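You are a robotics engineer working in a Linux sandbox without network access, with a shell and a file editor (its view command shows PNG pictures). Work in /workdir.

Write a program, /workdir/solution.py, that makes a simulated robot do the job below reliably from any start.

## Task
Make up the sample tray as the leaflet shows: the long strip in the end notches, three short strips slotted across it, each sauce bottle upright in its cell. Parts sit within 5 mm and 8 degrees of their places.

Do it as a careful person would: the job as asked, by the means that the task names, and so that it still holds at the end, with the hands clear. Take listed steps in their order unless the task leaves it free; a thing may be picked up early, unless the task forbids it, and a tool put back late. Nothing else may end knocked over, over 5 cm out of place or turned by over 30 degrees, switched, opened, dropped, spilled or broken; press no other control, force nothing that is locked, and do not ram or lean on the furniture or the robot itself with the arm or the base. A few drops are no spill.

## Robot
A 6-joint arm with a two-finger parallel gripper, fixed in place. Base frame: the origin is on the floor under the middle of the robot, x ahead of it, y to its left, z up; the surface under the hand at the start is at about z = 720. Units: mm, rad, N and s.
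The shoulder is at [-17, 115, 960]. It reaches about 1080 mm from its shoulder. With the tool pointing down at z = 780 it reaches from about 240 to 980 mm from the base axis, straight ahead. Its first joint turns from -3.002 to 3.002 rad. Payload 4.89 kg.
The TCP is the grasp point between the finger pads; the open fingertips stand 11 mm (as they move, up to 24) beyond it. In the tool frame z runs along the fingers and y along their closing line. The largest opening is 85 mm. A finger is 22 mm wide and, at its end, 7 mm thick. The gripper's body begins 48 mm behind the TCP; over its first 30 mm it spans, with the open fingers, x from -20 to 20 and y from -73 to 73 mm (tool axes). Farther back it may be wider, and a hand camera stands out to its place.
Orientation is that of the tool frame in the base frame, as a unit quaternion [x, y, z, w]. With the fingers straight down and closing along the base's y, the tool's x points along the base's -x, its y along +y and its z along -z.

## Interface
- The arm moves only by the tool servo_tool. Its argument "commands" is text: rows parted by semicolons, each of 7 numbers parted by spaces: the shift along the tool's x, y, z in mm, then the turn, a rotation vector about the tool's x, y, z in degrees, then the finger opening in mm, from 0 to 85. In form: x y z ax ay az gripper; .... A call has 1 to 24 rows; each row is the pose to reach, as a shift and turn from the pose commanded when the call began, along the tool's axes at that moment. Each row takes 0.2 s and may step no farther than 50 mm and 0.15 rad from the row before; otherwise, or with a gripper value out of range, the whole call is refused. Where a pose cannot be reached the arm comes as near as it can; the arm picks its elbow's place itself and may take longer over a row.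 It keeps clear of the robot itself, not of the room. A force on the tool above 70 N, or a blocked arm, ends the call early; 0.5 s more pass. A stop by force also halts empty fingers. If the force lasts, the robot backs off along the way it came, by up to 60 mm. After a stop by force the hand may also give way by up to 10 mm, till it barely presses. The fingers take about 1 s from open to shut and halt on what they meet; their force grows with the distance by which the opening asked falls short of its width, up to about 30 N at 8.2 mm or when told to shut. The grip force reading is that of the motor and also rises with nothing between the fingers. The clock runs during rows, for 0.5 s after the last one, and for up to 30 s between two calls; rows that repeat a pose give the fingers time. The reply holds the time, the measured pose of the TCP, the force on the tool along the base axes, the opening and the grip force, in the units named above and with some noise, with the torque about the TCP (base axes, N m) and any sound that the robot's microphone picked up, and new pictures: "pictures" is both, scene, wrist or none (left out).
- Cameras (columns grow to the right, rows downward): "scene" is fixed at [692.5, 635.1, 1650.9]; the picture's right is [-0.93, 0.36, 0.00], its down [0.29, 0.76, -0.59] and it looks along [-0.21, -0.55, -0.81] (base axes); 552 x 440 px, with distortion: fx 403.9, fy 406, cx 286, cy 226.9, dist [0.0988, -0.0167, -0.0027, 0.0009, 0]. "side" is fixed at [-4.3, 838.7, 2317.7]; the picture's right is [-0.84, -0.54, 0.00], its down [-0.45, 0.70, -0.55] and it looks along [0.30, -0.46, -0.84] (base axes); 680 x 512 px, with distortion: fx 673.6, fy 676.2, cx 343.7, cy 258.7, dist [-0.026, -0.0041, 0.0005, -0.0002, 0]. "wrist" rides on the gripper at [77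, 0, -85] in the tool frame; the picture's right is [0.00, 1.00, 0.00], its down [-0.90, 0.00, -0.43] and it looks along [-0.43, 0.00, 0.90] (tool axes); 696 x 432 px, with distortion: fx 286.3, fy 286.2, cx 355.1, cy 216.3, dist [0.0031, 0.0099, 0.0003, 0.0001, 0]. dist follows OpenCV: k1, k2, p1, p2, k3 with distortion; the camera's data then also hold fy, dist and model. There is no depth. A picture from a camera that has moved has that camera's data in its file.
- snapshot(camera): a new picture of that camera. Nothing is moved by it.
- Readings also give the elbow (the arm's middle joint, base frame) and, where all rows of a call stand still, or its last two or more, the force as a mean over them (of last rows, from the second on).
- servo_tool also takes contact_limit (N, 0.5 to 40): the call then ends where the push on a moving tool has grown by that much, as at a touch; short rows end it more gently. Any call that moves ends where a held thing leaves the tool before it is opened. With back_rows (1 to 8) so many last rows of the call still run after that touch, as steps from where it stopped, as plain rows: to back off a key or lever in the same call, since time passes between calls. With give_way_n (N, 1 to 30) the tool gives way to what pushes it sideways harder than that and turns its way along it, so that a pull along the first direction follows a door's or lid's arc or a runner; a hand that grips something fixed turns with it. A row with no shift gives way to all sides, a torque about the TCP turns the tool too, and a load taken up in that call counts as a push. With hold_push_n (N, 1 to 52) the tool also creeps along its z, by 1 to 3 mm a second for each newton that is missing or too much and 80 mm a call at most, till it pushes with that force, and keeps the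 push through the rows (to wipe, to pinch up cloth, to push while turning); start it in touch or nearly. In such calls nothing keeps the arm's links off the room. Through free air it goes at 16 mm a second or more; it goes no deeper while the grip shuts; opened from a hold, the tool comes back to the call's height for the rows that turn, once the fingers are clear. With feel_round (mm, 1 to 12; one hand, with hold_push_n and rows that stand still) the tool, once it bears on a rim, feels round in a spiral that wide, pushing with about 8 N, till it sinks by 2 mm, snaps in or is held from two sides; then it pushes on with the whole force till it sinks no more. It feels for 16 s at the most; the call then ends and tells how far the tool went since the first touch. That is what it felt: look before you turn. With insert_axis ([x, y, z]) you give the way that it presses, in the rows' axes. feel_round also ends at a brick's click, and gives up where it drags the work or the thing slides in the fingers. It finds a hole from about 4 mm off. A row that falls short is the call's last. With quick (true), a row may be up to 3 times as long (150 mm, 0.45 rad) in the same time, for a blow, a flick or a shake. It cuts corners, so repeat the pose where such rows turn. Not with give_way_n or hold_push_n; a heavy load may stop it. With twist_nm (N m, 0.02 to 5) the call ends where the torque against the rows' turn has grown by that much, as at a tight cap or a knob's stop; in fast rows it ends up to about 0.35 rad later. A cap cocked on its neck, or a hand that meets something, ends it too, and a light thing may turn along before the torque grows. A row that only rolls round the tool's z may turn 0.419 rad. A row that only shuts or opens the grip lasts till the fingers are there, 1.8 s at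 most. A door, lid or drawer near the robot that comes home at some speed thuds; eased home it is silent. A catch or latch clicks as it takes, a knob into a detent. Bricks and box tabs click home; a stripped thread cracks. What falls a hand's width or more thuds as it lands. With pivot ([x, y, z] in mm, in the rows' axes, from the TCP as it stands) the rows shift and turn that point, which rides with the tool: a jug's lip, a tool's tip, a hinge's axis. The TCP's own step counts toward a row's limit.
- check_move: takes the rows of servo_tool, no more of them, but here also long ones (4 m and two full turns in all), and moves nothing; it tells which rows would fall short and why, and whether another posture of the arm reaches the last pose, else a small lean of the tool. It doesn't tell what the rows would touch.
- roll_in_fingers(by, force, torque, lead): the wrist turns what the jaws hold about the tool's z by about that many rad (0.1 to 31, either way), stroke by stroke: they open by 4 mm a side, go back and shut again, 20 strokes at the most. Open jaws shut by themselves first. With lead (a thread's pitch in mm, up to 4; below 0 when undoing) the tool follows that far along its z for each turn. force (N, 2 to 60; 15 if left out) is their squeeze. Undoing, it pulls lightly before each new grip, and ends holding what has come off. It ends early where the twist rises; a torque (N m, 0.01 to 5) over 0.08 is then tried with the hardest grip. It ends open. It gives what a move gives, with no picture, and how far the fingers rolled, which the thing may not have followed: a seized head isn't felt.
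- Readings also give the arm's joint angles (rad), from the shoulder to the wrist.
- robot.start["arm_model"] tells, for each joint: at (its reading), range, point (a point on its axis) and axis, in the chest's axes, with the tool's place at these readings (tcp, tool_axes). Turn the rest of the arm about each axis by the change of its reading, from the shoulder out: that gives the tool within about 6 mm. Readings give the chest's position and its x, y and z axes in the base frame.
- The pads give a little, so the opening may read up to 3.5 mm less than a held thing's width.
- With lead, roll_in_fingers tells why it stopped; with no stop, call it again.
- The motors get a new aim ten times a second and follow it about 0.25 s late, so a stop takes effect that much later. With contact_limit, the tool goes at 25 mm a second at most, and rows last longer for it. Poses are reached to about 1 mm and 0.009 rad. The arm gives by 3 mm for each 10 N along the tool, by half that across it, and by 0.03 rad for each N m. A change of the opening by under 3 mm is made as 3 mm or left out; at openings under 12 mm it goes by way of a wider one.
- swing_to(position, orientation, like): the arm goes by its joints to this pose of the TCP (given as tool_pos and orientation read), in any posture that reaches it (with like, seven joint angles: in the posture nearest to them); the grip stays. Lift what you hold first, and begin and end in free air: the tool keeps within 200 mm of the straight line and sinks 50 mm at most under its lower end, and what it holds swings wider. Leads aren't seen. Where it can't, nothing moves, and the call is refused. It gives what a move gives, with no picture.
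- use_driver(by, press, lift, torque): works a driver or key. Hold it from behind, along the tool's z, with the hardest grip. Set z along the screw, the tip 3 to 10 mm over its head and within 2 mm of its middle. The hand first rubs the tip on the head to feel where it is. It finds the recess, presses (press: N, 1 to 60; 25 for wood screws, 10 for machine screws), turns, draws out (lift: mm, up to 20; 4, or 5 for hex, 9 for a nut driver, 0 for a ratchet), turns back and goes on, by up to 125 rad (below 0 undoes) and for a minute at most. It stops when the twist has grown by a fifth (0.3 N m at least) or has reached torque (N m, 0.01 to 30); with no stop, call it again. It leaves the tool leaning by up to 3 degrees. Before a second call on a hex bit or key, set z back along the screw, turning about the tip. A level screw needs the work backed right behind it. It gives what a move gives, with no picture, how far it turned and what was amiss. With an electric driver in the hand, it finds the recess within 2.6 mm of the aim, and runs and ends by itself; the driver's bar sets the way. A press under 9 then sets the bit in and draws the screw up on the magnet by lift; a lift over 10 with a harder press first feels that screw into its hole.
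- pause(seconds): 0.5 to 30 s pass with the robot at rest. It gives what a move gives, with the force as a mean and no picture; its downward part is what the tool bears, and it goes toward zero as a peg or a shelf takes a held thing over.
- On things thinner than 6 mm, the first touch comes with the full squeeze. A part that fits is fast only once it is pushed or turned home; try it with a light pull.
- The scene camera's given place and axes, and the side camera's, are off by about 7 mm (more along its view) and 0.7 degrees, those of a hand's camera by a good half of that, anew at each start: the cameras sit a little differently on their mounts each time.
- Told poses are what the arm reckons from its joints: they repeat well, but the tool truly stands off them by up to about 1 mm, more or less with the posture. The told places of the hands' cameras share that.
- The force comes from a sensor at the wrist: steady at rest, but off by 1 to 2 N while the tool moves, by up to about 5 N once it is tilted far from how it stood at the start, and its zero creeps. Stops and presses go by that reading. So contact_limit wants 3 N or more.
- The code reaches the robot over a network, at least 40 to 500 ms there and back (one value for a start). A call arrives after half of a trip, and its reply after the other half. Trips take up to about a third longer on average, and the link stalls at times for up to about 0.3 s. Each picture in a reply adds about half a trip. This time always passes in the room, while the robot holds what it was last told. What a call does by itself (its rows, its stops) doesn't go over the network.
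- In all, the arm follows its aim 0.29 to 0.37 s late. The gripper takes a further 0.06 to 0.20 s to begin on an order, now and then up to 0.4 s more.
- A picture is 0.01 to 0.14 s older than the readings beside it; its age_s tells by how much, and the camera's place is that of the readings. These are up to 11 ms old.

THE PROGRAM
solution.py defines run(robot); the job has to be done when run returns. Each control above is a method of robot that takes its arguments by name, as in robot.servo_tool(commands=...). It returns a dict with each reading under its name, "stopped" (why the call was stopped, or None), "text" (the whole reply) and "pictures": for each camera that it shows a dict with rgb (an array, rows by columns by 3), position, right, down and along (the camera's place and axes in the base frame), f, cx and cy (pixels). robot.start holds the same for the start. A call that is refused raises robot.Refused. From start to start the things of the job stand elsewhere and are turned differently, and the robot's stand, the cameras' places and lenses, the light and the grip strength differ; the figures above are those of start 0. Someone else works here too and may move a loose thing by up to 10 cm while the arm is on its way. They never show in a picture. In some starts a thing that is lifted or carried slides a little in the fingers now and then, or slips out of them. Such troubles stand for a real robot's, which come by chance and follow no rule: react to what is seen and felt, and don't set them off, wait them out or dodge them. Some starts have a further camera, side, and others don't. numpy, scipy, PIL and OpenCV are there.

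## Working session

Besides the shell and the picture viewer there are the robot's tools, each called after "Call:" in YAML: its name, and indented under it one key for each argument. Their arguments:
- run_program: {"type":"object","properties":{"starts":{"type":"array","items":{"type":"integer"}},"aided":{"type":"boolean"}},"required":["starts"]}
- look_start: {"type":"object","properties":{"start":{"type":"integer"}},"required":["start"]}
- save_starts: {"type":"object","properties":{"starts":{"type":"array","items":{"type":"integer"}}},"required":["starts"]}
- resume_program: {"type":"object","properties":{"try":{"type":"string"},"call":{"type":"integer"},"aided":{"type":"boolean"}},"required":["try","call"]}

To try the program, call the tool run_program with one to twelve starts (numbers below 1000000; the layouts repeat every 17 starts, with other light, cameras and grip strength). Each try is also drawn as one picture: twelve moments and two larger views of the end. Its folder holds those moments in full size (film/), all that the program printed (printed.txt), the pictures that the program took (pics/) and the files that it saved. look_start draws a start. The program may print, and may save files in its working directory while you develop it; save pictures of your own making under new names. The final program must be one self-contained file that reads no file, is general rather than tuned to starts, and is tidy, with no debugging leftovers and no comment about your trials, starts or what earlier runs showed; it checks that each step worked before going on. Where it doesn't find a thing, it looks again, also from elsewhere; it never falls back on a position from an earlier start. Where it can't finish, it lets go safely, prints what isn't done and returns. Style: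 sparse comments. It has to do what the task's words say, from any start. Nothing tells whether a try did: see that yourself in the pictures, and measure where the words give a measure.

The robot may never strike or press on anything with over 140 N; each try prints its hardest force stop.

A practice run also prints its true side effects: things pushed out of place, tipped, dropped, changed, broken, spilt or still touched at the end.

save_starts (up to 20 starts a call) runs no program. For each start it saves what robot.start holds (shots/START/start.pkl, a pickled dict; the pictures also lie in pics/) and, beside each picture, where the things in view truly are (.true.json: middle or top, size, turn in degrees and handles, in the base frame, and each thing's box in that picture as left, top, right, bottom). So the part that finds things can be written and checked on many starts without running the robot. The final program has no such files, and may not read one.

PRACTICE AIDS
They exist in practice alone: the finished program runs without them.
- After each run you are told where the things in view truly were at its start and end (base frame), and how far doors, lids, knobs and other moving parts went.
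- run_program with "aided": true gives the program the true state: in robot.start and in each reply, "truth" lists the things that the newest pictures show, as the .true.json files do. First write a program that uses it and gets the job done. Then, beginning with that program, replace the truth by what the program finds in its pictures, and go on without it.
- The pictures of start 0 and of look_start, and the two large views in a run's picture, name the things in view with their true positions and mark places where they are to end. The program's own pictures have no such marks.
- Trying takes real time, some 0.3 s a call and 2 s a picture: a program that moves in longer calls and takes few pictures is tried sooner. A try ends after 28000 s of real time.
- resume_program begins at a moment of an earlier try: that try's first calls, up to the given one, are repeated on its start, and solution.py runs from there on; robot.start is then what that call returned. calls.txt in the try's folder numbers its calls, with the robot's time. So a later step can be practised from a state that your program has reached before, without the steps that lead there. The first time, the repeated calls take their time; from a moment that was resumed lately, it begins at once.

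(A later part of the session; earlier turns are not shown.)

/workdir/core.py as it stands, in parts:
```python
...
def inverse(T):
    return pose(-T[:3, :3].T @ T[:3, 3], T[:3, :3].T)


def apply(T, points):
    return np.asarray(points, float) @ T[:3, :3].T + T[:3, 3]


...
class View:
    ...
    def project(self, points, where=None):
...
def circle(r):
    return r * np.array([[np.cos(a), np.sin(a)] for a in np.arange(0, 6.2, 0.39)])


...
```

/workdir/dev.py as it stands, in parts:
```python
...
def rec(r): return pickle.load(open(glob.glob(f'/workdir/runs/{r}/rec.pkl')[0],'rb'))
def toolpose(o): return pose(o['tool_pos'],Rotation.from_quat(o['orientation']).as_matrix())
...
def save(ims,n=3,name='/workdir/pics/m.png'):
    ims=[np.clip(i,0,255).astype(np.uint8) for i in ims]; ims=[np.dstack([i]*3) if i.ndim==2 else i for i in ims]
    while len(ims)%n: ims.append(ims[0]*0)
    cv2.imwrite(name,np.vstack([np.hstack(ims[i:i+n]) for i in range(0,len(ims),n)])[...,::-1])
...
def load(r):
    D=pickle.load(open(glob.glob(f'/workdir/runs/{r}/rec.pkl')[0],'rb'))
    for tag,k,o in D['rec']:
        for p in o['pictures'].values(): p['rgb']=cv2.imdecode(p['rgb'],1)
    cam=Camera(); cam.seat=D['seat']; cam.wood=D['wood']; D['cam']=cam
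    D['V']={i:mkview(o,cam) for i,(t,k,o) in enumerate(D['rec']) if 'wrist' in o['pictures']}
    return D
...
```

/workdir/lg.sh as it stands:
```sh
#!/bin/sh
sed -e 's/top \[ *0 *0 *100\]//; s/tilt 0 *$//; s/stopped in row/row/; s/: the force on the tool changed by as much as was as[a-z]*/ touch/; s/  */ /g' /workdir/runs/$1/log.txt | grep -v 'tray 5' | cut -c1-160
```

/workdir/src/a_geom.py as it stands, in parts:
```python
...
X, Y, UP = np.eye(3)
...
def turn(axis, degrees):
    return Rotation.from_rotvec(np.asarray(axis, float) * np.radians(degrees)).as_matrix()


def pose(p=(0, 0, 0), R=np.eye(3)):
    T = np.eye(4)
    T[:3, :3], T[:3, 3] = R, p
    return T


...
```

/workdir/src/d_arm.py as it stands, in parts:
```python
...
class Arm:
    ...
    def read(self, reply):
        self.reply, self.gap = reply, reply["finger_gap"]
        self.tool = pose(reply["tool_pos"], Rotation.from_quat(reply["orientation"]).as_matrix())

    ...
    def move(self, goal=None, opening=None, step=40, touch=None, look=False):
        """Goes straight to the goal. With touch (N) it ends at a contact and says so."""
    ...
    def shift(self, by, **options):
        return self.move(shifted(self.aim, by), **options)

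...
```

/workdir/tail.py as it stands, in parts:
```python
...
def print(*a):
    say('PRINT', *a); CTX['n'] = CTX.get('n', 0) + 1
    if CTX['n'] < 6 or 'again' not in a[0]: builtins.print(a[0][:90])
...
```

Call:
run_program:
  starts: [17,3,4,5,8,19,29,31]
  aided: true

```text
start 17: the program ran to its end; ended at 1295 s after 404 calls; force stops 0; side effects: none; picture: runs/014_start17/film.png
truly, at the start (base frame, mm): long divider strip middle [565.0, 317.0, 763.0], turned 0.0 degrees; short divider strip middle [535.0, 367.0, 763.0], turned 0.0 degrees; short divider strip middle [535.0, 417.0, 763.0], turned 0.0 degrees; short divider strip middle [535.0, 467.0, 763.0], turned 0.0 degrees; red sauce bottle middle [446.0, 40.0, 794.0], turned 114.0 degrees; yellow sauce bottle middle [502.0, -177.0, 794.0], turned -17.0 degrees; green sauce bottle middle [603.0, -425.0, 740.0], turned -179.0 degrees; white sauce bottle middle [647.0, -102.0, 794.0], turned -38.0 degrees; red sauce bottle middle [562.0, -422.0, 740.0], turned -177.0 degrees; yellow sauce bottle middle [640.0, -188.0, 794.0], turned -90.0 degrees; green sauce bottle middle [573.0, -196.0, 794.0], turned 32.0 degrees; white sauce bottle middle [450.0, 125.0, 794.0], turned -85.0 degrees; rubber ball middle [660.0, -268.0, 754.0], turned -90.0 degrees
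truly, at the end (base frame, mm): long divider strip middle [464.0, 198.0, 766.0], turned 9.0 degrees; short divider strip middle [580.0, 227.0, 733.0], turned 3.0 degrees; short divider strip middle [535.0, 417.0, 763.0], turned 0.0 degrees; short divider strip middle [535.0, 467.0, 763.0], turned 0.0 degrees; red sauce bottle middle [446.0, 40.0, 794.0], turned 114.0 degrees; yellow sauce bottle middle [502.0, -177.0, 794.0], turned -17.0 degrees; green sauce bottle middle [603.0, -425.0, 740.0], turned -179.0 degrees; white sauce bottle middle [647.0, -102.0, 794.0], turned -38.0 degrees; red sauce bottle middle [562.0, -422.0, 740.0], turned -177.0 degrees; yellow sauce bottle middle [640.0, -188.0, 794.0], turned -90.0 degrees; green sauce bottle middle [573.0, -196.0, 794.0], turned 32.0 degrees; white sauce bottle middle [450.0, 111.0, 794.0], turned -80.0 degrees; white sample tray middle [465.0, 197.0, 754.0], turned -171.0 degrees; bottle work board middle [575.0, 82.0, 733.0], turned -90.0 degrees
Trying again: forced drop
Trying again: there is no room to take the short strip
Trying again: the short strip is not where it was
Trying again: the short strip is not where it was
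Trying again: the short strip is not where it was
Not in the tray: short strip, short strip, short strip, red bottle, yellow bottle, green b

start 3: the program did not end by itself; ended at 738 s after 262 calls; force stops 0; side effects: none; picture: runs/014_start3/film.png
truly, at the start (base frame, mm): long divider strip middle [615.0, 367.0, 763.0], turned 0.0 degrees; short divider strip middle [585.0, 417.0, 763.0], turned 0.0 degrees; short divider strip middle [585.0, 467.0, 763.0], turned 0.0 degrees; short divider strip middle [585.0, 517.0, 763.0], turned 0.0 degrees; red sauce bottle middle [494.0, 185.0, 794.0], turned 142.0 degrees; yellow sauce bottle middle [513.0, -77.0, 794.0], turned 120.0 degrees; green sauce bottle middle [528.0, -267.0, 794.0], turned 111.0 degrees; white sauce bottle middle [560.0, 35.0, 794.0], turned 94.0 degrees; red sauce bottle middle [605.0, -218.0, 794.0], turned -90.0 degrees; yellow sauce bottle middle [700.0, -47.0, 794.0], turned -129.0 degrees; green sauce bottle middle [580.0, -89.0, 794.0], turned -174.0 degrees; white sauce bottle middle [635.0, -18.0, 794.0], turned 170.0 degrees; white sample tray middle [650.0, 132.0, 753.0], turned -90.0 degrees; bottle work board middle [625.0, 132.0, 733.0], turned -90.0 degrees
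truly, at the end (base frame, mm): long divider strip middle [482.0, 312.0, 733.0], turned -90.0 degrees; short divider strip middle [585.0, 417.0, 763.0], turned 0.0 degrees; short divider strip middle [585.0, 467.0, 763.0], turned 0.0 degrees; short divider strip middle [585.0, 517.0, 763.0], turned 0.0 degrees; red sauce bottle middle [494.0, 185.0, 794.0], turned 142.0 degrees; yellow sauce bottle middle [513.0, -77.0, 794.0], turned 120.0 degrees; green sauce bottle middle [528.0, -267.0, 794.0], turned 111.0 degrees; white sauce bottle middle [560.0, 35.0, 794.0], turned 94.0 degrees; red sauce bottle middle [605.0, -218.0, 794.0], turned -90.0 degrees; yellow sauce bottle middle [700.0, -47.0, 794.0], turned -129.0 degrees; green sauce bottle middle [580.0, -89.0, 794.0], turned -174.0 degrees; white sauce bottle middle [635.0, -18.0, 794.0], turned 170.0 degrees; white sample tray middle [650.0, 132.0, 753.0], turned -90.0 degrees; bottle work board middle [625.0, 132.0, 733.0], turned -90.0 degrees; sample tray leaflet middle [990.0, 196.0, 853.0], turned -103.0 degrees
Trying again: forced drop
Trying again: there is no place to look from
Trying again: there is no place to look from
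Trying again: there is no place to look from
Trying again: there is no place to look from

start 4: the program ran to its end; ended at 1615 s after 583 calls; force stops 0; side effects: none; picture: runs/014_start4/film.png
truly, at the start (base frame, mm): long divider strip middle [665.0, 417.0, 763.0], turned 0.0 degrees; short divider strip middle [635.0, 467.0, 763.0], turned 0.0 degrees; short divider strip middle [635.0, 517.0, 763.0], turned 0.0 degrees; short divider strip middle [635.0, 567.0, 763.0], turned 0.0 degrees; red sauce bottle middle [592.0, 208.0, 794.0], turned 108.0 degrees; yellow sauce bottle middle [555.0, -93.0, 794.0], turned -113.0 degrees; green sauce bottle middle [626.0, -265.0, 782.0], turned -78.0 degrees; white sauce bottle middle [738.0, 5.0, 794.0], turned -46.0 degrees; red sauce bottle middle [685.0, -198.0, 794.0], turned 77.0 degrees; yellow sauce bottle middle [756.0, -96.0, 794.0], turned -175.0 degrees; green sauce bottle middle [625.0, -133.0, 794.0], turned 169.0 degrees; white sauce bottle middle [551.0, 127.0, 794.0], turned 98.0 degrees; bottle work board middle [675.0, 182.0, 733.0], turned -90.0 degrees; white sample tray middle [700.0, 182.0, 753.0], turned -90.0 degrees
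truly, at the end (base frame, mm): long divider strip middle [532.0, 393.0, 733.0], turned -90.0 degrees; short divider strip middle [635.0, 467.0, 763.0], turned 0.0 degrees; short divider strip middle [635.0, 517.0, 763.0], turned 0.0 degrees; short divider strip middle [635.0, 567.0, 763.0], turned 0.0 degrees; red sauce bottle middle [592.0, 208.0, 794.0], turned 108.0 degrees; yellow sauce bottle middle [555.0, -93.0, 794.0], turned -113.0 degrees; green sauce bottle middle [626.0, -265.0, 782.0], turned -78.0 degrees; white sauce bottle middle [738.0, 5.0, 794.0], turned -47.0 degrees; red sauce bottle middle [685.0, -198.0, 794.0], turned 77.0 degrees; yellow sauce bottle middle [756.0, -96.0, 794.0], turned -175.0 degrees; green sauce bottle middle [625.0, -133.0, 794.0], turned 169.0 degrees; white sauce bottle middle [551.0, 127.0, 794.0], turned 98.0 degrees; bottle work board middle [675.0, 182.0, 733.0], turned -90.0 degrees; white sample tray middle [700.0, 182.0, 753.0], turned -90.0 degrees
Trying again: forced drop
Trying again: the fingers met something short of the long strip
Trying again: the fingers met something short of the long strip
Trying again: the fingers met something short of the long strip
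Trying again: the fingers met something short of the long strip
Not in the tray: long strip, short strip, short strip, short strip, red bottle, yellow bot

start 5: the program ran to its end; ended at 1471 s after 612 calls; force stops 0; side effects: none; picture: runs/014_start5/film.png
truly, at the start (base frame, mm): long divider strip middle [765.0, 417.0, 763.0], turned 0.0 degrees; short divider strip middle [735.0, 467.0, 763.0], turned 0.0 degrees; short divider strip middle [735.0, 517.0, 763.0], turned 0.0 degrees; short divider strip middle [735.0, 567.0, 763.0], turned 0.0 degrees; red sauce bottle middle [682.0, 181.0, 794.0], turned 34.0 degrees; yellow sauce bottle middle [633.0, -98.0, 794.0], turned 66.0 degrees; green sauce bottle middle [709.0, -260.0, 782.0], turned -2.0 degrees; white sauce bottle middle [635.0, 268.0, 794.0], turned 106.0 degrees; red sauce bottle middle [790.0, -224.0, 794.0], turned -143.0 degrees; yellow sauce bottle middle [746.0, 17.0, 794.0], turned 9.0 degrees; green sauce bottle middle [755.0, -88.0, 794.0], turned -90.0 degrees; white sauce bottle middle [648.0, 106.0, 794.0], turned -16.0 degrees
truly, at the end (base frame, mm): long divider strip middle [631.0, 541.0, 733.0], turned -90.0 degrees; short divider strip middle [735.0, 467.0, 763.0], turned 0.0 degrees; short divider strip middle [735.0, 517.0, 763.0], turned 0.0 degrees; short divider strip middle [735.0, 567.0, 763.0], turned 0.0 degrees; red sauce bottle middle [682.0, 181.0, 794.0], turned 34.0 degrees; yellow sauce bottle middle [633.0, -98.0, 794.0], turned 66.0 degrees; green sauce bottle middle [709.0, -260.0, 782.0], turned -2.0 degrees; white sauce bottle middle [635.0, 268.0, 794.0], turned 106.0 degrees; red sauce bottle middle [790.0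, -224.0, 794.0], turned -143.0 degrees; yellow sauce bottle middle [746.0, 17.0, 794.0], turned 9.0 degrees; green sauce bottle middle [755.0, -88.0, 794.0], turned -90.0 degrees; white sauce bottle middle [648.0, 106.0, 794.0], turned -16.0 degrees
truly, parts that move: lid left corner tab turns from 85 (shut) to 0 (open) degrees: -0 at the start, -0 to -0 on the way, -0 at the end; lid left corner tab turns from 85 (shut) to 0 (open) degrees: -0 at the start, -0 to -0 on the way, -0 at the end; lid left corner tab turns from 85 (shut) to 0 (open) degrees: -0 at the start, -0 to -0 on the way, -0 at the end; lid front flap turns from 74 (shut) to 0 (open) degrees: 16.5 at the start, 16.5 to 16.5 on the way, 16.5 at the end; lid front flap turns from 74 (shut) to 0 (open) degrees: 9.6 at the start, 9.6 to 9.6 on the way, 9.6 at the end; lid left corner tab turns from 85 (shut) to 0 (open) degrees: -0.1 at the start, -0.1 to -0.1 on the way, -0.1 at the end; lid left corner tab turns from 85 (shut) to 0 (open) degrees: -0.1 at the start, -0.1 to -0.1 on the way, -0.1 at the end; lid front flap turns from 74 (shut) to 0 (open) degrees: 9.6 at the start, 9.6 to 16.5 on the way, 9.6 at the end
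Trying again: forced drop
Trying again: the fingers met something short of the long strip
Trying again: the fingers met something short of the long strip
Trying again: the fingers met something short of the long strip
Trying again: the fingers met something short of the long strip
Not in the tray: long strip, short strip, short strip, short strip, red bottle, yellow bot

start 8: the program did not end by itself; ended at 282 s after 100 calls; force stops 0; side effects: none; picture: runs/014_start8/film.png
truly, at the start (base frame, mm): long divider strip middle [715.0, 367.0, 763.0], turned 0.0 degrees; short divider strip middle [685.0, 417.0, 763.0], turned 0.0 degrees; short divider strip middle [685.0, 467.0, 763.0], turned 0.0 degrees; short divider strip middle [685.0, 517.0, 763.0], turned 0.0 degrees; red sauce bottle middle [705.0, -61.0, 794.0], turned -23.0 degrees; yellow sauce bottle middle [620.0, -138.0, 794.0], turned -90.0 degrees; green sauce bottle middle [646.0, -246.0, 794.0], turned -132.0 degrees; white sauce bottle middle [641.0, 88.0, 794.0], turned 6.0 degrees; red sauce bottle middle [675.0, -317.0, 782.0], turned 122.0 degrees; yellow sauce bottle middle [781.0, -146.0, 794.0], turned 96.0 degrees; green sauce bottle middle [716.0, -188.0, 794.0], turned -61.0 degrees; white sauce bottle middle [795.0, -6.0, 794.0], turned -134.0 degrees; white sample tray middle [750.0, 132.0, 753.0], turned -90.0 degrees; bottle work board middle [725.0, 132.0, 733.0], turned -90.0 degrees
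truly, at the end (base frame, mm): long divider strip middle [582.0, 433.0, 733.0], turned 90.0 degrees; short divider strip middle [685.0, 417.0, 763.0], turned 0.0 degrees; short divider strip middle [685.0, 467.0, 763.0], turned 0.0 degrees; short divider strip middle [685.0, 517.0, 763.0], turned 0.0 degrees; red sauce bottle middle [698.0, -66.0, 794.0], turned -28.0 degrees; yellow sauce bottle middle [620.0, -138.0, 794.0], turned -90.0 degrees; green sauce bottle middle [646.0, -246.0, 794.0], turned -132.0 degrees; white sauce bottle middle [641.0, 88.0, 794.0], turned 6.0 degrees; red sauce bottle middle [675.0, -317.0, 782.0], turned 122.0 degrees; yellow sauce bottle middle [781.0, -146.0, 794.0], turned 96.0 degrees; green sauce bottle middle [716.0, -188.0, 794.0], turned -62.0 degrees; white sauce bottle middle [1044.0, -49.0, 741.0], turned -9.0 degrees; bottle work board middle [725.0, 132.0, 733.0], turned -90.0 degrees; white sample tray middle [785.0, 29.0, 753.0], turned -95.0 degrees; sample tray leaflet middle [1037.0, 208.0, 853.0], turned -101.0 degrees; rubber ball middle [810.0, -218.0, 754.0], turned -90.0 degrees
Trying again: forced drop
Trying again: the fingers met something short of the long strip
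Trying again: the fingers met something short of the long strip

start 19: the program ran to its end; ended at 1582 s after 535 calls; force stops 0; side effects: none; picture: runs/014_start19/film.png
truly, at the start (base frame, mm): long divider strip middle [665.0, 317.0, 763.0], turned 0.0 degrees; short divider strip middle [635.0, 367.0, 763.0], turned 0.0 degrees; short divider strip middle [635.0, 417.0, 763.0], turned 0.0 degrees; short divider strip middle [635.0, 467.0, 763.0], turned 0.0 degrees; red sauce bottle middle [597.0, -65.0, 794.0], turned -179.0 degrees; yellow sauce bottle middle [537.0, -156.0, 794.0], turned 0.0 degrees; green sauce bottle middle [595.0, -325.0, 794.0], turned 166.0 degrees; white sauce bottle middle [528.0, -6.0, 794.0], turned 2.0 degrees; red sauce bottle middle [677.0, -292.0, 794.0], turned -143.0 degrees; yellow sauce bottle middle [741.0, -96.0, 794.0], turned 80.0 degrees; green sauce bottle middle [655.0, -188.0, 794.0], turned -90.0 degrees; white sauce bottle middle [578.0, 141.0, 794.0], turned 16.0 degrees
truly, at the end (base frame, mm): long divider strip middle [534.0, 291.0, 733.0], turned -91.0 degrees; short divider strip middle [635.0, 367.0, 763.0], turned 0.0 degrees; short divider strip middle [635.0, 417.0, 763.0], turned 0.0 degrees; short divider strip middle [635.0, 467.0, 763.0], turned 0.0 degrees; red sauce bottle middle [597.0, -65.0, 794.0], turned -179.0 degrees; yellow sauce bottle middle [537.0, -156.0, 794.0], turned 0.0 degrees; green sauce bottle middle [595.0, -325.0, 794.0], turned 166.0 degrees; white sauce bottle middle [528.0, -6.0, 794.0], turned 2.0 degrees; red sauce bottle middle [677.0, -292.0, 794.0], turned -143.0 degrees; yellow sauce bottle middle [741.0, -96.0, 794.0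], turned 80.0 degrees; green sauce bottle middle [655.0, -188.0, 794.0], turned -90.0 degrees; white sauce bottle middle [578.0, 141.0, 794.0], turned 16.0 degrees
Trying again: forced drop
Trying again: stopped in row 15: the held thing left the tool; the commanded pose is now t
Trying again: the fingers met something short of the long strip
Trying again: the fingers met something short of the long strip
Trying again: the fingers met something short of the long strip
Not in the tray: long strip, short strip, short strip, short strip, red bottle, yellow bot

start 29: the program ran to its end; ended at 1459 s after 543 calls; force stops 0; side effects: none; picture: runs/014_start29/film.png
truly, at the start (base frame, mm): long divider strip middle [105.0, 765.0, 763.0], turned 45.0 degrees; short divider strip middle [48.0, 779.0, 763.0], turned 45.0 degrees; short divider strip middle [13.0, 815.0, 763.0], turned 45.0 degrees; short divider strip middle [-22.0, 850.0, 763.0], turned 45.0 degrees; red sauce bottle middle [472.0, 513.0, 794.0], turned -18.0 degrees; yellow sauce bottle middle [354.0, 321.0, 794.0], turned 96.0 degrees; green sauce bottle middle [514.0, 217.0, 782.0], turned -129.0 degrees; white sauce bottle middle [270.0, 458.0, 794.0], turned -112.0 degrees; red sauce bottle middle [648.0, 264.0, 740.0], turned -134.0 degrees; yellow sauce bottle middle [515.0, 461.0, 794.0], turned -45.0 degrees; green sauce bottle middle [455.0, 401.0, 794.0], turned -45.0 degrees; white sauce bottle middle [356.0, 472.0, 794.0], turned -69.0 degrees; bottle work board middle [278.0, 606.0, 733.0], turned -45.0 degrees; white sample tray middle [296.0, 624.0, 753.0], turned -45.0 degrees
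truly, at the end (base frame, mm): long divider strip middle [8.0, 676.0, 733.0], turned -45.0 degrees; short divider strip middle [48.0, 779.0, 763.0], turned 45.0 degrees; short divider strip middle [13.0, 815.0, 763.0], turned 45.0 degrees; short divider strip middle [-22.0, 850.0, 763.0], turned 45.0 degrees; red sauce bottle middle [472.0, 513.0, 794.0], turned -18.0 degrees; yellow sauce bottle middle [354.0, 321.0, 794.0], turned 96.0 degrees; green sauce bottle middle [514.0, 217.0, 782.0], turned -129.0 degrees; white sauce bottle middle [270.0, 458.0, 794.0], turned -112.0 degrees; red sauce bottle middle [648.0, 264.0, 740.0], turned -134.0 degrees; yellow sauce bottle middle [515.0, 461.0, 794.0], turned -45.0 degrees; green sauce bottle middle [455.0, 401.0, 794.0], turned -45.0 degrees; white sauce bottle middle [356.0, 472.0, 794.0], turned -69.0 degrees; bottle work board middle [278.0, 606.0, 733.0], turned -45.0 degrees; white sample tray middle [296.0, 624.0, 753.0], turned -45.0 degrees
Trying again: forced drop
Trying again: the fingers met something short of the long strip
Trying again: the fingers met something short of the long strip
Trying again: the fingers met something short of the long strip
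Trying again: the fingers met something short of the long strip
Not in the tray: long strip, short strip, short strip, short strip, red bottle, yellow bot

start 31: the program ran to its end; ended at 1719 s after 614 calls; force stops 0; side effects: none; picture: runs/014_start31/film.png
truly, at the start (base frame, mm): long divider strip middle [665.0, 417.0, 763.0], turned 0.0 degrees; short divider strip middle [635.0, 467.0, 763.0], turned 0.0 degrees; short divider strip middle [635.0, 517.0, 763.0], turned 0.0 degrees; short divider strip middle [635.0, 567.0, 763.0], turned 0.0 degrees; red sauce bottle middle [592.0, 25.0, 794.0], turned 151.0 degrees; yellow sauce bottle middle [594.0, -84.0, 794.0], turned 83.0 degrees; green sauce bottle middle [653.0, -316.0, 740.0], turned 177.0 degrees; white sauce bottle middle [747.0, 45.0, 794.0], turned 135.0 degrees; red sauce bottle middle [609.0, -321.0, 740.0], turned -164.0 degrees; yellow sauce bottle middle [602.0, -160.0, 794.0], turned -40.0 degrees; green sauce bottle middle [655.0, -88.0, 794.0], turned -90.0 degrees; white sauce bottle middle [578.0, 112.0, 794.0], turned 169.0 degrees
truly, at the end (base frame, mm): long divider strip middle [533.0, 363.0, 733.0], turned -90.0 degrees; short divider strip middle [635.0, 467.0, 763.0], turned 0.0 degrees; short divider strip middle [635.0, 517.0, 763.0], turned 0.0 degrees; short divider strip middle [635.0, 567.0, 763.0], turned 0.0 degrees; red sauce bottle middle [592.0, 25.0, 794.0], turned 151.0 degrees; yellow sauce bottle middle [594.0, -84.0, 794.0], turned 83.0 degrees; green sauce bottle middle [653.0, -316.0, 740.0], turned 177.0 degrees; white sauce bottle middle [747.0, 45.0, 794.0], turned 135.0 degrees; red sauce bottle middle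 [609.0, -321.0, 740.0], turned -164.0 degrees; yellow sauce bottle middle [602.0, -160.0, 794.0], turned -40.0 degrees; green sauce bottle middle [655.0, -88.0, 794.0], turned -90.0 degrees; white sauce bottle middle [578.0, 112.0, 794.0], turned 169.0 degrees; bottle work board middle [675.0, 182.0, 733.0], turned -90.0 degrees; white sample tray middle [700.0, 184.0, 753.0], turned -90.0 degrees
Trying again: the long strip does not go in
Trying again: forced drop
Trying again: stopped in row 7: the held thing left the tool; the commanded pose is now th
Trying again: the fingers met something short of the long strip
Trying again: the fingers met something short of the long strip
Not in the tray: long strip, short strip, short strip, short strip, red bottle, yellow bot
```

```bash
cd /workdir; cat > lg2.sh <<'E'
#!/bin/sh
/workdir/lg.sh $1 | grep -v 'measured\| tray [0-9]\|confirm\|part .* bottle\| others \|part short.* 31\. ' | sed -e 's/ strip//g; s/Trying again: //' | cut -c1-150
E
chmod +x lg2.sh; ./lg2.sh 014_start8 | sed -n '/FORCED/,$p' | head -44; echo; ./lg2.sh 014_start4 | sed -n '/FORCED/,$p' | head -24
```

```text
 20 FORCED [('long d', [12.0, 144.0, 1.0], 23.0, 90)]
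 21 stop forced drop tcp [ 6.3 127.2 202.9] F [0.5, 0.3, 0.1] gap 0.0
 21 PRINT forced drop
 21 survey
 32s_in 9 6 long [ 11.3 144.5 2. ] top [ 39 -92 0] s=0.25 err [-0.5 0.4 1. ] tilt 90
 36 examined long [ 11.3 144.6 1.5] top [ 39 -92 0] s=0.23 err [-0.5 0.5 0.5] tilt 90
 36s_in 4 457 long [ 11.4 144.6 1.9] top [ 39 -92 -1] s=0.26 err [-0.3 0.5 0.9] tilt 90 | long [ 11.8 144.6 1.5] top [ 39 -92 -1] s=0.26 err [
 40s_in 13 6 long [ 11.2 144.8 1.9] top [ 39 -92 0] s=0.25 err [-0.6 0.7 0.9] tilt 90 | long [63.2 -2.3 -9.3] top [-100 0 1] s=0.18 err [ 51.5
 44 examined long [ 54.3 -2.1 -17.6] top [-99 0 -12] s=0.19 err [ 42.6 -146.2 -18.6] tilt 90
 44s_in 4 457 long [ 40.5 -7.4 -85.8] top [63 -2 77] s=0.21 err [ 28.8 -151.4 -86.8] tilt 90 | long [87. 1.1 14.4] top [ 23 4 -97] s=0.16 err 
 48 examined long [ 34.2 -7.5 -87. ] top [-66 9 -75] s=0.19 err [ 22.5 -151.5 -88. ] tilt 90
 52 examined long [81.3 -0. 9.4] top [-12 -1 99] s=0.20 err [ 69.6 -144.1 8.4] tilt 90
 56s_in 17 6 long [ 11.3 144.7 2.4] top [ 39 -92 -1] s=0.24 err [-0.4 0.6 1.4] tilt 90 | long [63.6 -2.5 -9.3] top [-100 1 1] s=0.17 err [ 52.
 56s_in 4 457 long [ 11.2 144.3 2.1] top [ 39 -92 1] s=0.21 err [-0.5 0.2 1.1] tilt 90 | long [-166.6 273.7 23.2] top [ 83 10 -55] s=0.15 err 
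 60 examined long [-152.5 273.8 33.5] top [ 99 -6 -15] s=-0.36 err [-164.3 129.6 32.5] tilt 90
 64s_in 21 6 long [ 11.2 144.5 2.1] top [ 39 -92 -2] s=0.24 err [-0.5 0.4 1.1] tilt 90 | long [63.6 -2.5 -9.3] top [-100 1 1] s=0.17 err [ 52.
 64s_in 4 457 long [-190.9 386.7 20.8] top [-95 -4 30] s=0.16 err [-202.8 242.6 19.8] tilt 90 | long [-193.7 383.3 13.9] top [-96 -4 27] s=0.1
 68 examined long [-184.5 388.2 29.1] top [-91 -19 36] s=-0.54 err [-196.3 244. 28.1] tilt 90
 72 examined long [-202.5 380.1 5.6] top [-93 -2 36] s=-0.58 err [-214.4 235.9 4.6] tilt 90
 76 examined long [ 11.3 144.6 1.5] top [ 39 -92 0] s=0.25 err [-0.5 0.5 0.5] tilt 90
 76 inspected long [ 11.3 144.6 1.5] top [ 39 -92 0] s=0.25 err [-0.5 0.5 0.5] tilt 90
 76 lay_out long [ 11.3 144.6 1.5] top [ 39 -92 0] s=0.25 err [-0.5 0.5 0.5] tilt 90
 76 take long [ 11.3 144.6 1.5] top [ 39 -92 0] s=0.25 err [-0.5 0.5 0.5] tilt 90 
 79 stop row 14 touch tcp [ 37.5 155.8 17.1] F [0.5, 0.6, 2.2] gap 68.1sed: can't read /workdir/runs/014_start8/log.txt: No such file or directory
```

View /workdir/runs/014_start8/film.png

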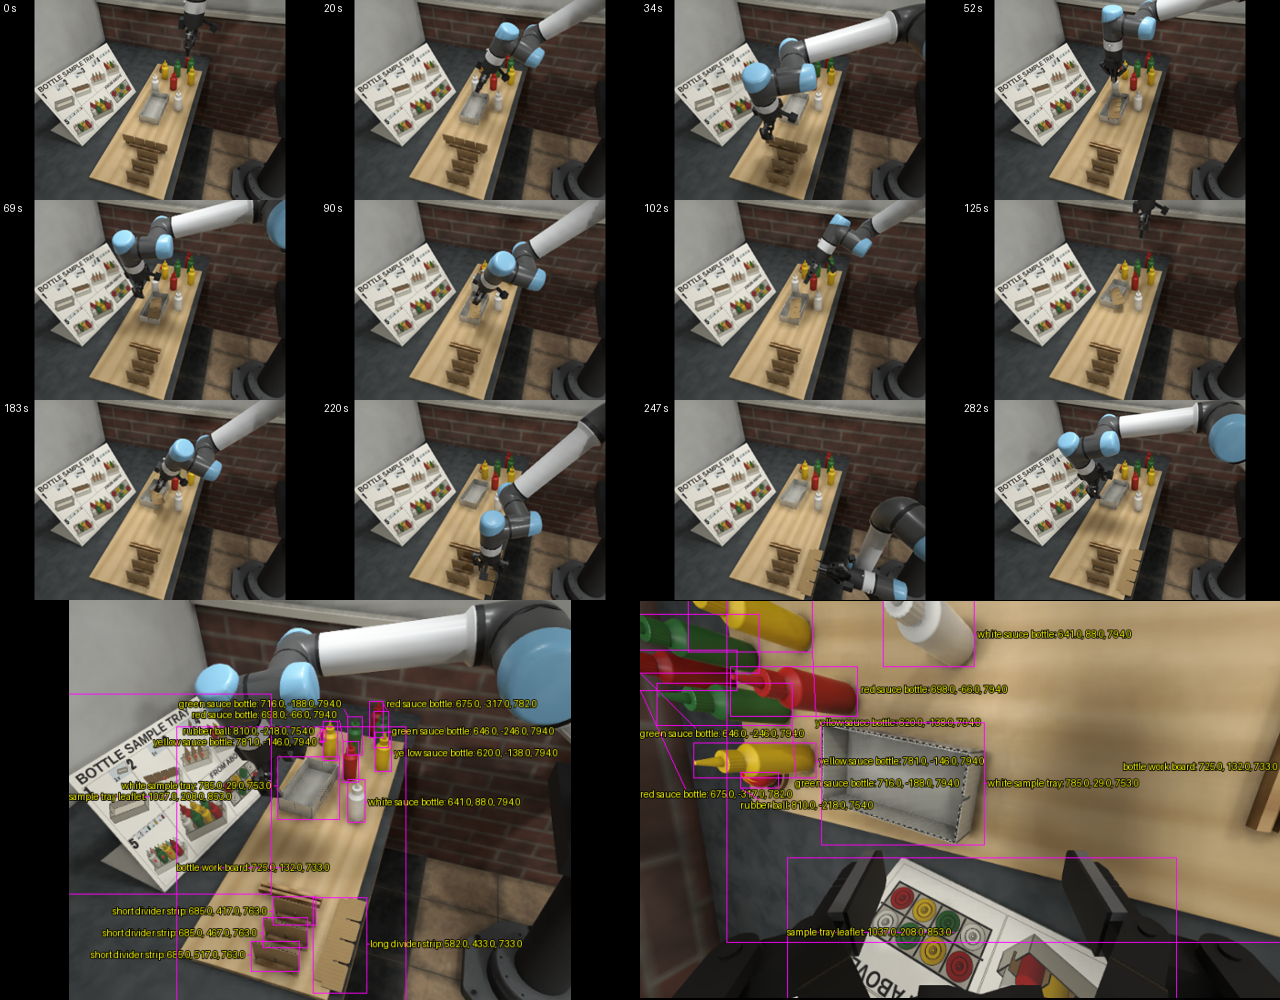

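```bash
cd /workdir; ls runs/014_start8 runs/014_start3; tail -5 runs/014_start8/printed.txt; tail -3 runs/014_start3/printed.txt; sed -n '20,46p' runs/014_start8/calls.txt | cut -c1-200; free -g; nproc
```

```text
runs/014_start3:
calls.txt
film
film.png
pics
printed.txt
solution.py

runs/014_start8:
calls.txt
film
film.png
pics
printed.txt
solution.py
Trying again: forced drop
Trying again: the fingers met something short of the long strip
Trying again: the fingers met something short of the long strip
Trying again: there is no place to look from
Trying again: there is no place to look from
Trying again: there is no place to look from
20 51.0 s servo_tool
21 52.3 s servo_tool
22 56.1 s servo_tool
23 57.6 s servo_tool
24 59.4 s servo_tool
25 61.2 s servo_tool
26 62.9 s servo_tool
27 66.6 s servo_tool
28 68.8 s servo_tool
29 73.7 s servo_tool
30 76.8 s servo_tool
31 78.8 s servo_tool
32 81.9 s servo_tool
33 89.9 s servo_tool
34 92.1 s servo_tool
35 94.2 s servo_tool
36 96.3 s servo_tool
37 98.7 s servo_tool
38 101.8 s servo_tool
39 103.9 s servo_tool
40 106.4 s servo_tool
41 110.1 s servo_tool
42 111.4 s servo_tool
43 114.9 s servo_tool
44 116.3 s servo_tool
45 118.2 s servo_tool
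46 119.4 s servo_tool
               total        used        free      shared  buff/cache   available
Mem:               3           0           3           0           0           3
Swap:              0           0           0
2
```

```bash
cd /workdir; ./lg2.sh 014_start4 | sed -n '/FORCED/,$p' | sed -n '24,40p'; cat > calls.py <<'E'
from dev import *
D=pickle.load(open(f'runs/{sys.argv[1]}/rec.pkl','rb')); R=D['rec']; B=inverse(D['board'])
for i in range(int(sys.argv[2]),int(sys.argv[3])):
    tag,k,o=R[i]; T=toolpose(o)
    print(i,tag[-14:],apply(B,T[:3,3]).round(1),'z',(B[:3,:3]@T[:3,2]).round(2),'x',(B[:3,:3]@T[:3,0]).round(1),'g',o['finger_gap'],o['grip_force'],o['force'],o['torque'],(o['stopped'] or '')[8:40])
E
python calls.py 014_start4 94 104
```

```text
 79 stop row 14 touch tcp [ 37.5 155.8 17.1] F [0.5, 0.6, 2.2] gap 68.1
 82 set_down 
 86 stop row 14 touch tcp [-142.5 182.3 19.6] F [0.3, 0.9, 1.6] gap 58.1
 94 examined long [-141.8 210.9 1.5] top [-100 1 0] s=0.32 err [ 0.4 -0.2 0.5] tilt 90
 94 inspected long [-141.8 210.9 1.5] top [-100 1 0] s=0.32 err [ 0.4 -0.2 0.5] tilt 90
 94 take long [-141.8 210.9 1.5] top [-100 1 0] s=0.32 err [ 0.4 -0.2 0.5] tilt 90 
 98 stop row 13 touch tcp [-189.6 191.7 11.2] F [4.2, 1.3, 2.8] gap 20.7
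 98 PRINT the fingers met something short of the long
100 survey
112s_in 9 6 long [-142.1 210.3 2. ] top [-100 1 0] s=0.31 err [ 0.1 -0.9 1. ] tilt 90 | long [-142.5 210.2 1.3] top [-100 1 -2] s=0.31 err [-0
116 examined long [-141.7 210.9 1.5] top [-100 1 0] s=0.31 err [ 0.5 -0.3 0.5] tilt 90
120 examined long [-141.8 210.6 1.5] top [-100 1 0] s=0.31 err [ 0.4 -0.5 0.5] tilt 90
120 inspected long [-141.8 210.6 1.5] top [-100 1 0] s=0.31 err [ 0.4 -0.5 0.5] tilt 90
120 take long [-141.8 210.6 1.5] top [-100 1 0] s=0.31 err [ 0.4 -0.5 0.5] tilt 90 
124 stop row 12 touch tcp [-189.7 229.9 10.7] F [4.6, 1.5, 3.4] gap 21.1
124 PRINT the fingers met something short of the long
126 survey
94 take [-99.9 264.8 208.9] z [-0.19 -0.37 -0.91] x [-1.  -0.   0.2] g 85.1 0.0 [-1.4, -0.7, 0.4] [0.1, -0.15, 0.05] 
95 take [-227.4  191.3  208.9] z [ 0.99 -0.01 -0.13] x [-0. -1. -0.] g 20.7 0.0 [4.8, 0.7, 3.2] [-0.05, 0.5, -0.2] 
96 take [-228.1  191.7   15.7] z [ 0.99 -0.01 -0.13] x [-0. -1. -0.] g 20.7 0.0 [5.8, 0.4, 2.5] [-0.07, 0.43, -0.15] 
97 take [-189.6  191.7   11.2] z [ 0.99 -0.01 -0.13] x [-0. -1. -0.] g 20.7 0.0 [4.2, 1.3, 2.8] [-0.09, 0.44, -0.26] in row 13: the force on the tool
98  [-189.3  191.6   11.5] z [ 0.99 -0.01 -0.13] x [-0. -1. -0.] g 30.7 0.1 [6.4, 0.5, 4.7] [-0.09, 0.4, -0.2] 
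99  [-249.1  192.    18.4] z [ 0.99 -0.01 -0.13] x [-0. -1. -0.] g 30.7 0.2 [5.6, 1.1, 2.9] [-0.05, 0.48, -0.27] 
100 survey [-248.5  191.4  201.3] z [ 0.99 -0.01 -0.13] x [-0. -1. -0.] g 30.7 0.0 [5.7, 0.9, 2.0] [-0.07, 0.37, -0.25] 
101 survey [-56.3 334.3 342.2] z [-0.  0. -1.] x [-1.  0.  0.] g 85.1 0.1 [0.2, -0.2, 0.0] [0.03, 0.02, 0.0] 
102 survey [-56.3 198.6 341.6] z [-0.    0.01 -1.  ] x [-1.  0.  0.] g 85.1 0.1 [0.7, -0.2, 0.8] [0.02, 0.11, 0.0] 
103 survey [-55.8   3.6 341. ] z [-0.    0.01 -1.  ] x [-1.  0.  0.] g 85.1 0.1 [0.1, 0.0, 0.4] [-0.02, 0.04, 0.01] 
```

```bash
cd /workdir; cat > t21.py <<'E'
from dev import *
ims=[]
for r in ('014_start4','014_start17','014_start5','014_start29'):
    D=load(r); R=D['rec']
    ks=[i for i in D['V'] if R[i][0] in ('inspect',) and apply(inverse(D['board']),R[i][2]['tool_pos'])[0]<-150] or [2]
    v=D['V'][ks[0]]; im=cv2.resize(v.rgb,None,fx=1.4,fy=1.4)
    for x,z in ((-150,0),(-170,-12),(-190,-12),(-210,-12)):
        for q in v.project(apply(D['board'],[(x,y,z) for y in range(-400,500,25)])): cv2.circle(im,tuple(np.round(q*1.4+.2).astype(int).tolist()),1,(0,255,255),-1)
    ims.append(im); del D
save(ims,2)
E
python t21.py
```

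```text
(no output)
```

View /workdir/pics/m.png

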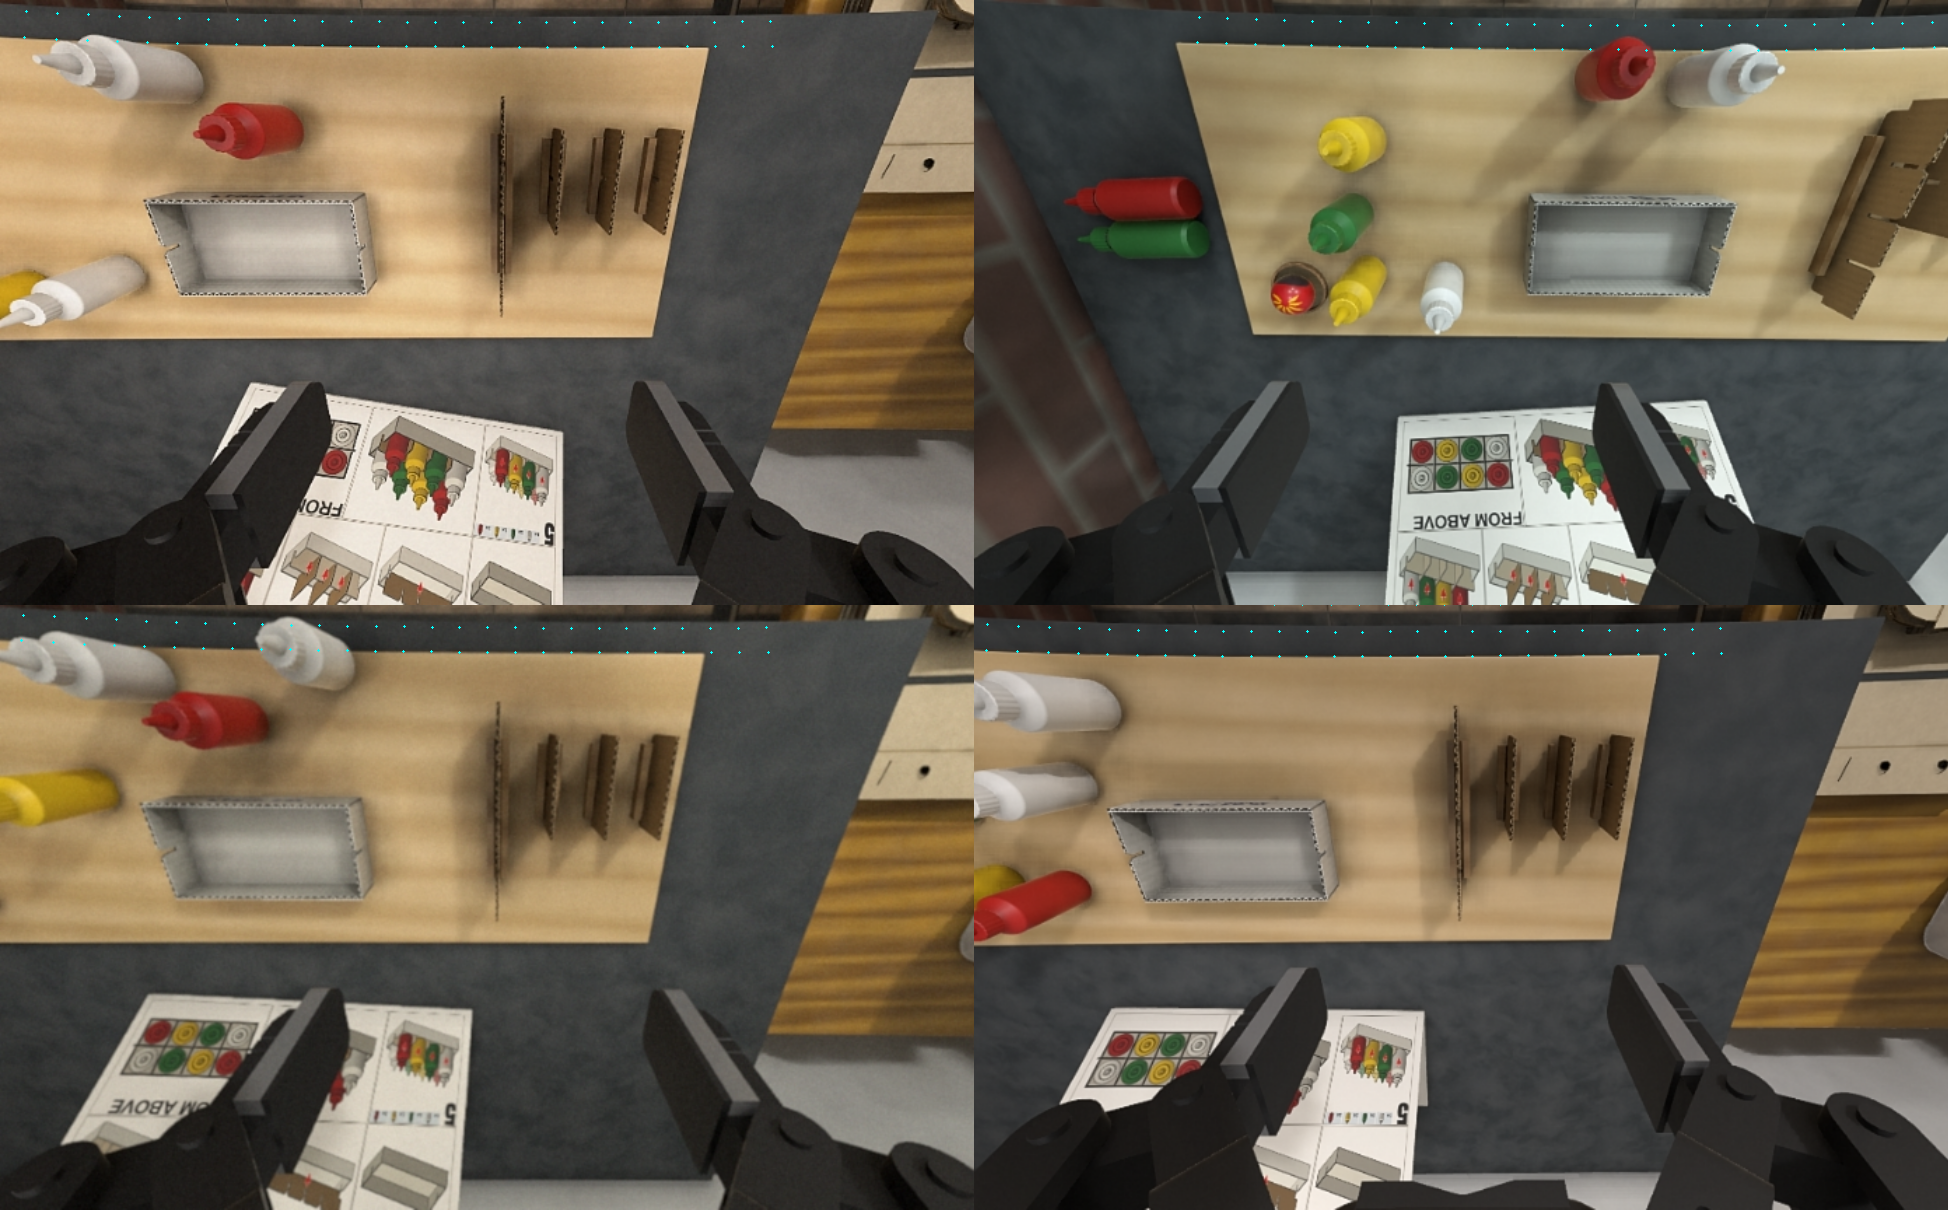

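```bash
cd /workdir; for s in 4 5 19 29 31; do echo "-- $s"; ./lg2.sh 014_start$s | grep -B1 'met something' | grep stop | head -4 | cut -c1-110; done; python calls.py 014_start5 1 2 >/dev/null; ./lg2.sh 014_start31 | sed -n '1,/FORCED/p' | tail -22
```

```text
-- 4
 98 stop row 13 touch tcp [-189.6 191.7 11.2] F [4.2, 1.3, 2.8] gap 20.7
124 stop row 12 touch tcp [-189.7 229.9 10.7] F [4.6, 1.5, 3.4] gap 21.1
150 stop row 13 touch tcp [-189.9 191.3 10.3] F [3.9, 0.8, 2.3] gap 20.7
184 stop row 12 touch tcp [-189.8 231.1 10. ] F [4.0, 1.4, 2.7] gap 20.7
-- 5
 67 stop row 12 touch tcp [-192. 339. 1.6] F [-4.1, 1.3, 4.3] gap 8.7
 97 stop row 12 touch tcp [-191.7 339.1 1.2] F [-4.0, 1.2, 4.6] gap 7.6
127 stop row 12 touch tcp [-191.7 378.6 1.4] F [-3.7, 2.2, 5.1] gap 7.6
165 stop row 12 touch tcp [-191.6 378.1 1.4] F [-4.7, 1.8, 5.6] gap 7.6
-- 19
 96 stop row 13 touch tcp [-182.4 229.9 19.4] F [1.8, 0.9, 0.4] gap 33.6
122 stop row 13 touch tcp [-183.8 230.1 19.1] F [0.4, 1.3, -0.9] gap 34.4
152 stop row 13 touch tcp [-182. 229.7 19. ] F [0.5, 2.1, 1.3] gap 33.2
178 stop row 13 touch tcp [-182.3 229.8 19.3] F [-0.1, 1.0, 0.5] gap 33.6
-- 29
 62 stop row 11 touch tcp [-193. 221.1 1.7] F [0.5, 0.5, -2.2] gap 8.8
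 88 stop row 12 touch tcp [-193.2 261. 1.6] F [0.2, 1.1, -2.7] gap 7.1
114 stop row 12 touch tcp [-193.3 221.2 0.7] F [0.7, 1.1, -2.5] gap 8.4
144 stop row 11 touch tcp [-193.1 261. 0.4] F [0.6, 1.1, -2.7] gap 8.0
-- 31
197 stop row 12 touch tcp [-190.3 200.5 10.4] F [0.1, 3.8, 3.2] gap 21.3
227 stop row 12 touch tcp [-189.9 200.3 10.9] F [0.1, 3.7, 3.2] gap 20.7
253 stop row 13 touch tcp [-184.4 160.8 19.5] F [-0.1, 3.1, 3.0] gap 33.6
279 stop row 13 touch tcp [-184.5 200.9 19. ] F [-0.2, 3.4, 3.3] gap 33.6
 24 stop row 16 touch tcp [25.1 -0.5 76.9] F [0.4, 0.0, 0.9] gap 2.7
 27 stop row 3 touch tcp [24.1 -0.2 77.3] F [0.3, -0.1, 0.6] gap 2.7
 30 stop row 3 touch tcp [26.1 -0.8 77.3] F [-0.1, 0.1, 0.5] gap 2.7
 33 stop row 3 touch tcp [25.6 -1.7 77. ] F [0.3, -0.1, 0.3] gap 2.7
 36 stop row 3 touch tcp [24.9 0.4 77. ] F [0.3, 0.0, 1.0] gap 2.7
 39 stop row 3 touch tcp [23.5 -1.8 76.9] F [0.3, 0.2, 0.7] gap 2.7
 42 stop row 3 touch tcp [27. 0.5 77.2] F [0.4, -0.2, 0.7] gap 2.7
 45 stop row 3 touch tcp [27. -2.2 77.2] F [0.5, 0.2, 0.6] gap 2.7
 48 stop row 3 touch tcp [23.8 1.1 77.1] F [0.5, -0.2, 0.9] gap 2.7
 51 stop row 3 touch tcp [22.8 -1. 76.9] F [0.5, 0.3, 0.8] gap 2.7
 54 stop row 3 touch tcp [27.5 -0.3 77.1] F [0.0, 0.4, 0.5] gap 2.7
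 57 stop row 3 touch tcp [24.5 -3.5 76.9] F [0.6, 0.2, 0.9] gap 2.7
 60 stop row 4 touch tcp [25.4 2.4 77. ] F [0.2, -0.1, 0.6] gap 2.7
 61 PRINT the long does not go in
 61 set_down 
 65 stop row 8 touch tcp [ -9.3 234.6 75.1] F [-0.1, 0.3, 0.4] gap 2.7
 68 survey
 76 part long [ -9.6 234.2 31. ] s=0.66 err [-0.2 -0.9 -0. ] 
 79 inspected long [ -9.3 234.9 31. ] s=0.75 err [ 0.1 -0.3 -0. ] 
 79 take long [ -9.3 234.9 31. ] s=0.75 err [ 0.1 -0.3 -0. ] 
 85 insert long
 86 FORCED [('long d', [-10.0, 73.0, 43.0], -49.0, 90)]
```

```bash
cd /workdir; ./lg2.sh 014_start17 | sed -n '/FORCED/,$p' | grep -v '^ *[0-9]*s_in' | head -40
```

```text
 37 FORCED [('short ', [4.0, 103.0, 29.0], 1.0, 7)]
 38 stop forced drop tcp [ 30.1 29. 203.4] F [0.4, 0.6, -0.3] gap 0.0
 38 PRINT forced drop
 38 survey
 53 examined short [ 58.3 -52. -20.1] top [ 96 3 -27] s=0.21 err [ 54.2 -155.1 -49.1] tilt 7
 59 examined short [ 25.6 -487.8 -12.2] top [99 1 13] s=0.26 err [ 22. -590.9 -41.2] tilt 7
 65 examined short [ 26.2 -486. -14.6] top [-99 -4 -14] s=0.25 err [ 22.5 -589.1 -43.6] tilt 7
 65 inspected short [ 26.2 -486. -14.6] top [-99 -4 -14] s=0.25 err [ 22.5 -589.1 -43.6] tilt 7
 65 lay_out short [ 26.2 -486. -14.6] top [-99 -4 -14] s=0.25 err [ 22.5 -589.1 -43.6] tilt 7
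 65 PRINT there is no room to take the short
 65 survey
 75 PRINT the short is not where it was
 75 survey
 85 PRINT the short is not where it was
 85 survey
 95 PRINT the short is not where it was
 95 survey
105 PRINT the short is not where it was
105 survey
120 examined short [ 58.6 -54.6 -14.5] top [ 95 -5 -30] s=0.23 err [ 54.6 -157.7 -43.5] tilt 7
124 examined short [ 25.5 72.9 -12.5] top [ 4 100 -8] s=0.18 err [ 21.4 -30.2 -41.5] tilt 7
128 examined short [ 58.3 58.7 -15.5] top [ 95 -7 -32] s=0.22 err [ 54.1 -44.4 -44.5] tilt 7
132 examined short [-119.1 373. 0.3] top [-99 3 -11] s=0.15 err [-79.5 -12.2 -30.7] 
136 examined short [-15.3 52.3 11.8] top [ -1 -4 100] s=0.26 err [-19.4 -50.8 -17.2] tilt 7
140 examined short [-15.1 50.3 10.1] top [ -1 5 -100] s=0.27 err [-19.2 -52.9 -18.9] tilt 7
140 inspected short [-15.1 50.3 10.1] top [ -1 5 -100] s=0.27 err [-19.2 -52.9 -18.9] tilt 7
140 lay_out short [-15.1 50.3 10.1] top [ -1 5 -100] s=0.27 err [-19.2 -52.9 -18.9] tilt 7
140 take short [-15.1 50.3 10.1] top [ -1 5 -100] s=0.27 err [-19.2 -52.9 -18.9] tilt 7 
145 set_down 
152 survey
159 PRINT the tray is not to be seen
159 survey
164 PRINT the tray is not to be seen
164 survey
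188 examined short [ 25. -489.5 -10.5] top [-100 -3 0] s=0.24 err [ 20.4 -634.5 -11.5] tilt 90
194 examined short [ 25.9 -488.4 -9.5] top [-99 -3 -10] s=0.25 err [ 21.2 -633.5 -10.5] tilt 90
194 inspected short [ 25.9 -488.4 -9.5] top [-99 -3 -10] s=0.25 err [ 21.2 -633.5 -10.5] tilt 90
194 lay_out short [ 25.9 -488.4 -9.5] top [-99 -3 -10] s=0.25 err [ 21.2 -633.5 -10.5] tilt 90
194 PRINT there is no room to take the short
194 survey
```

```bash
cd /workdir; sed -n '96,101p' runs/014_start4/calls.txt; python - <<'E'
import pickle,numpy as np
D=pickle.load(open('runs/014_start4/rec.pkl','rb'))
src=''.join(open('src/'+f).read() for f in ('a_geom.py','b_view.py','c_shapes.py','d_arm.py'))
open('solution.py','w').write(src+'''
B=np.array(%r)
def run(robot):
    np.set_printoptions(suppress=True,precision=1)
    arm=Arm.__new__(Arm); arm.robot=robot; arm.held=None; arm.opening=8; arm.read(robot.start); arm.aim=arm.tool
    R0=np.array([[0,-1,0],[0,0,-1],[1,0,0.]]).T
    if (R0[:,1]@(B[:3,:3].T@arm.tool[:3,1]))<0: R0=R0@turn(UP,180)
    print(np.linalg.det(R0), apply(inverse(B),arm.tool[:3,3]))
    P=lambda x,y,z:B@pose((x-24,y,z),R0)
    arm.move(P(-205,190,30)); arm.move(P(-205,350,30))
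    for x in (-182,-176,-172,-168,-164,-160,-156,-152):
        arm.move(P(x,350,16)); arm.move(P(x,350,-12),step=2,touch=3)
        print(x,apply(inverse(B),arm.tool[:3,3])+[24,0,0],arm.gap,arm.reply['force']); arm.shift(14*UP)
'''%D['board'].tolist())
E
```

```text
96 363.9 s servo_tool
97 365.7 s servo_tool
98 368.8 s servo_tool
99 370.2 s servo_tool
100 372.1 s servo_tool
101 373.9 s servo_tool
```

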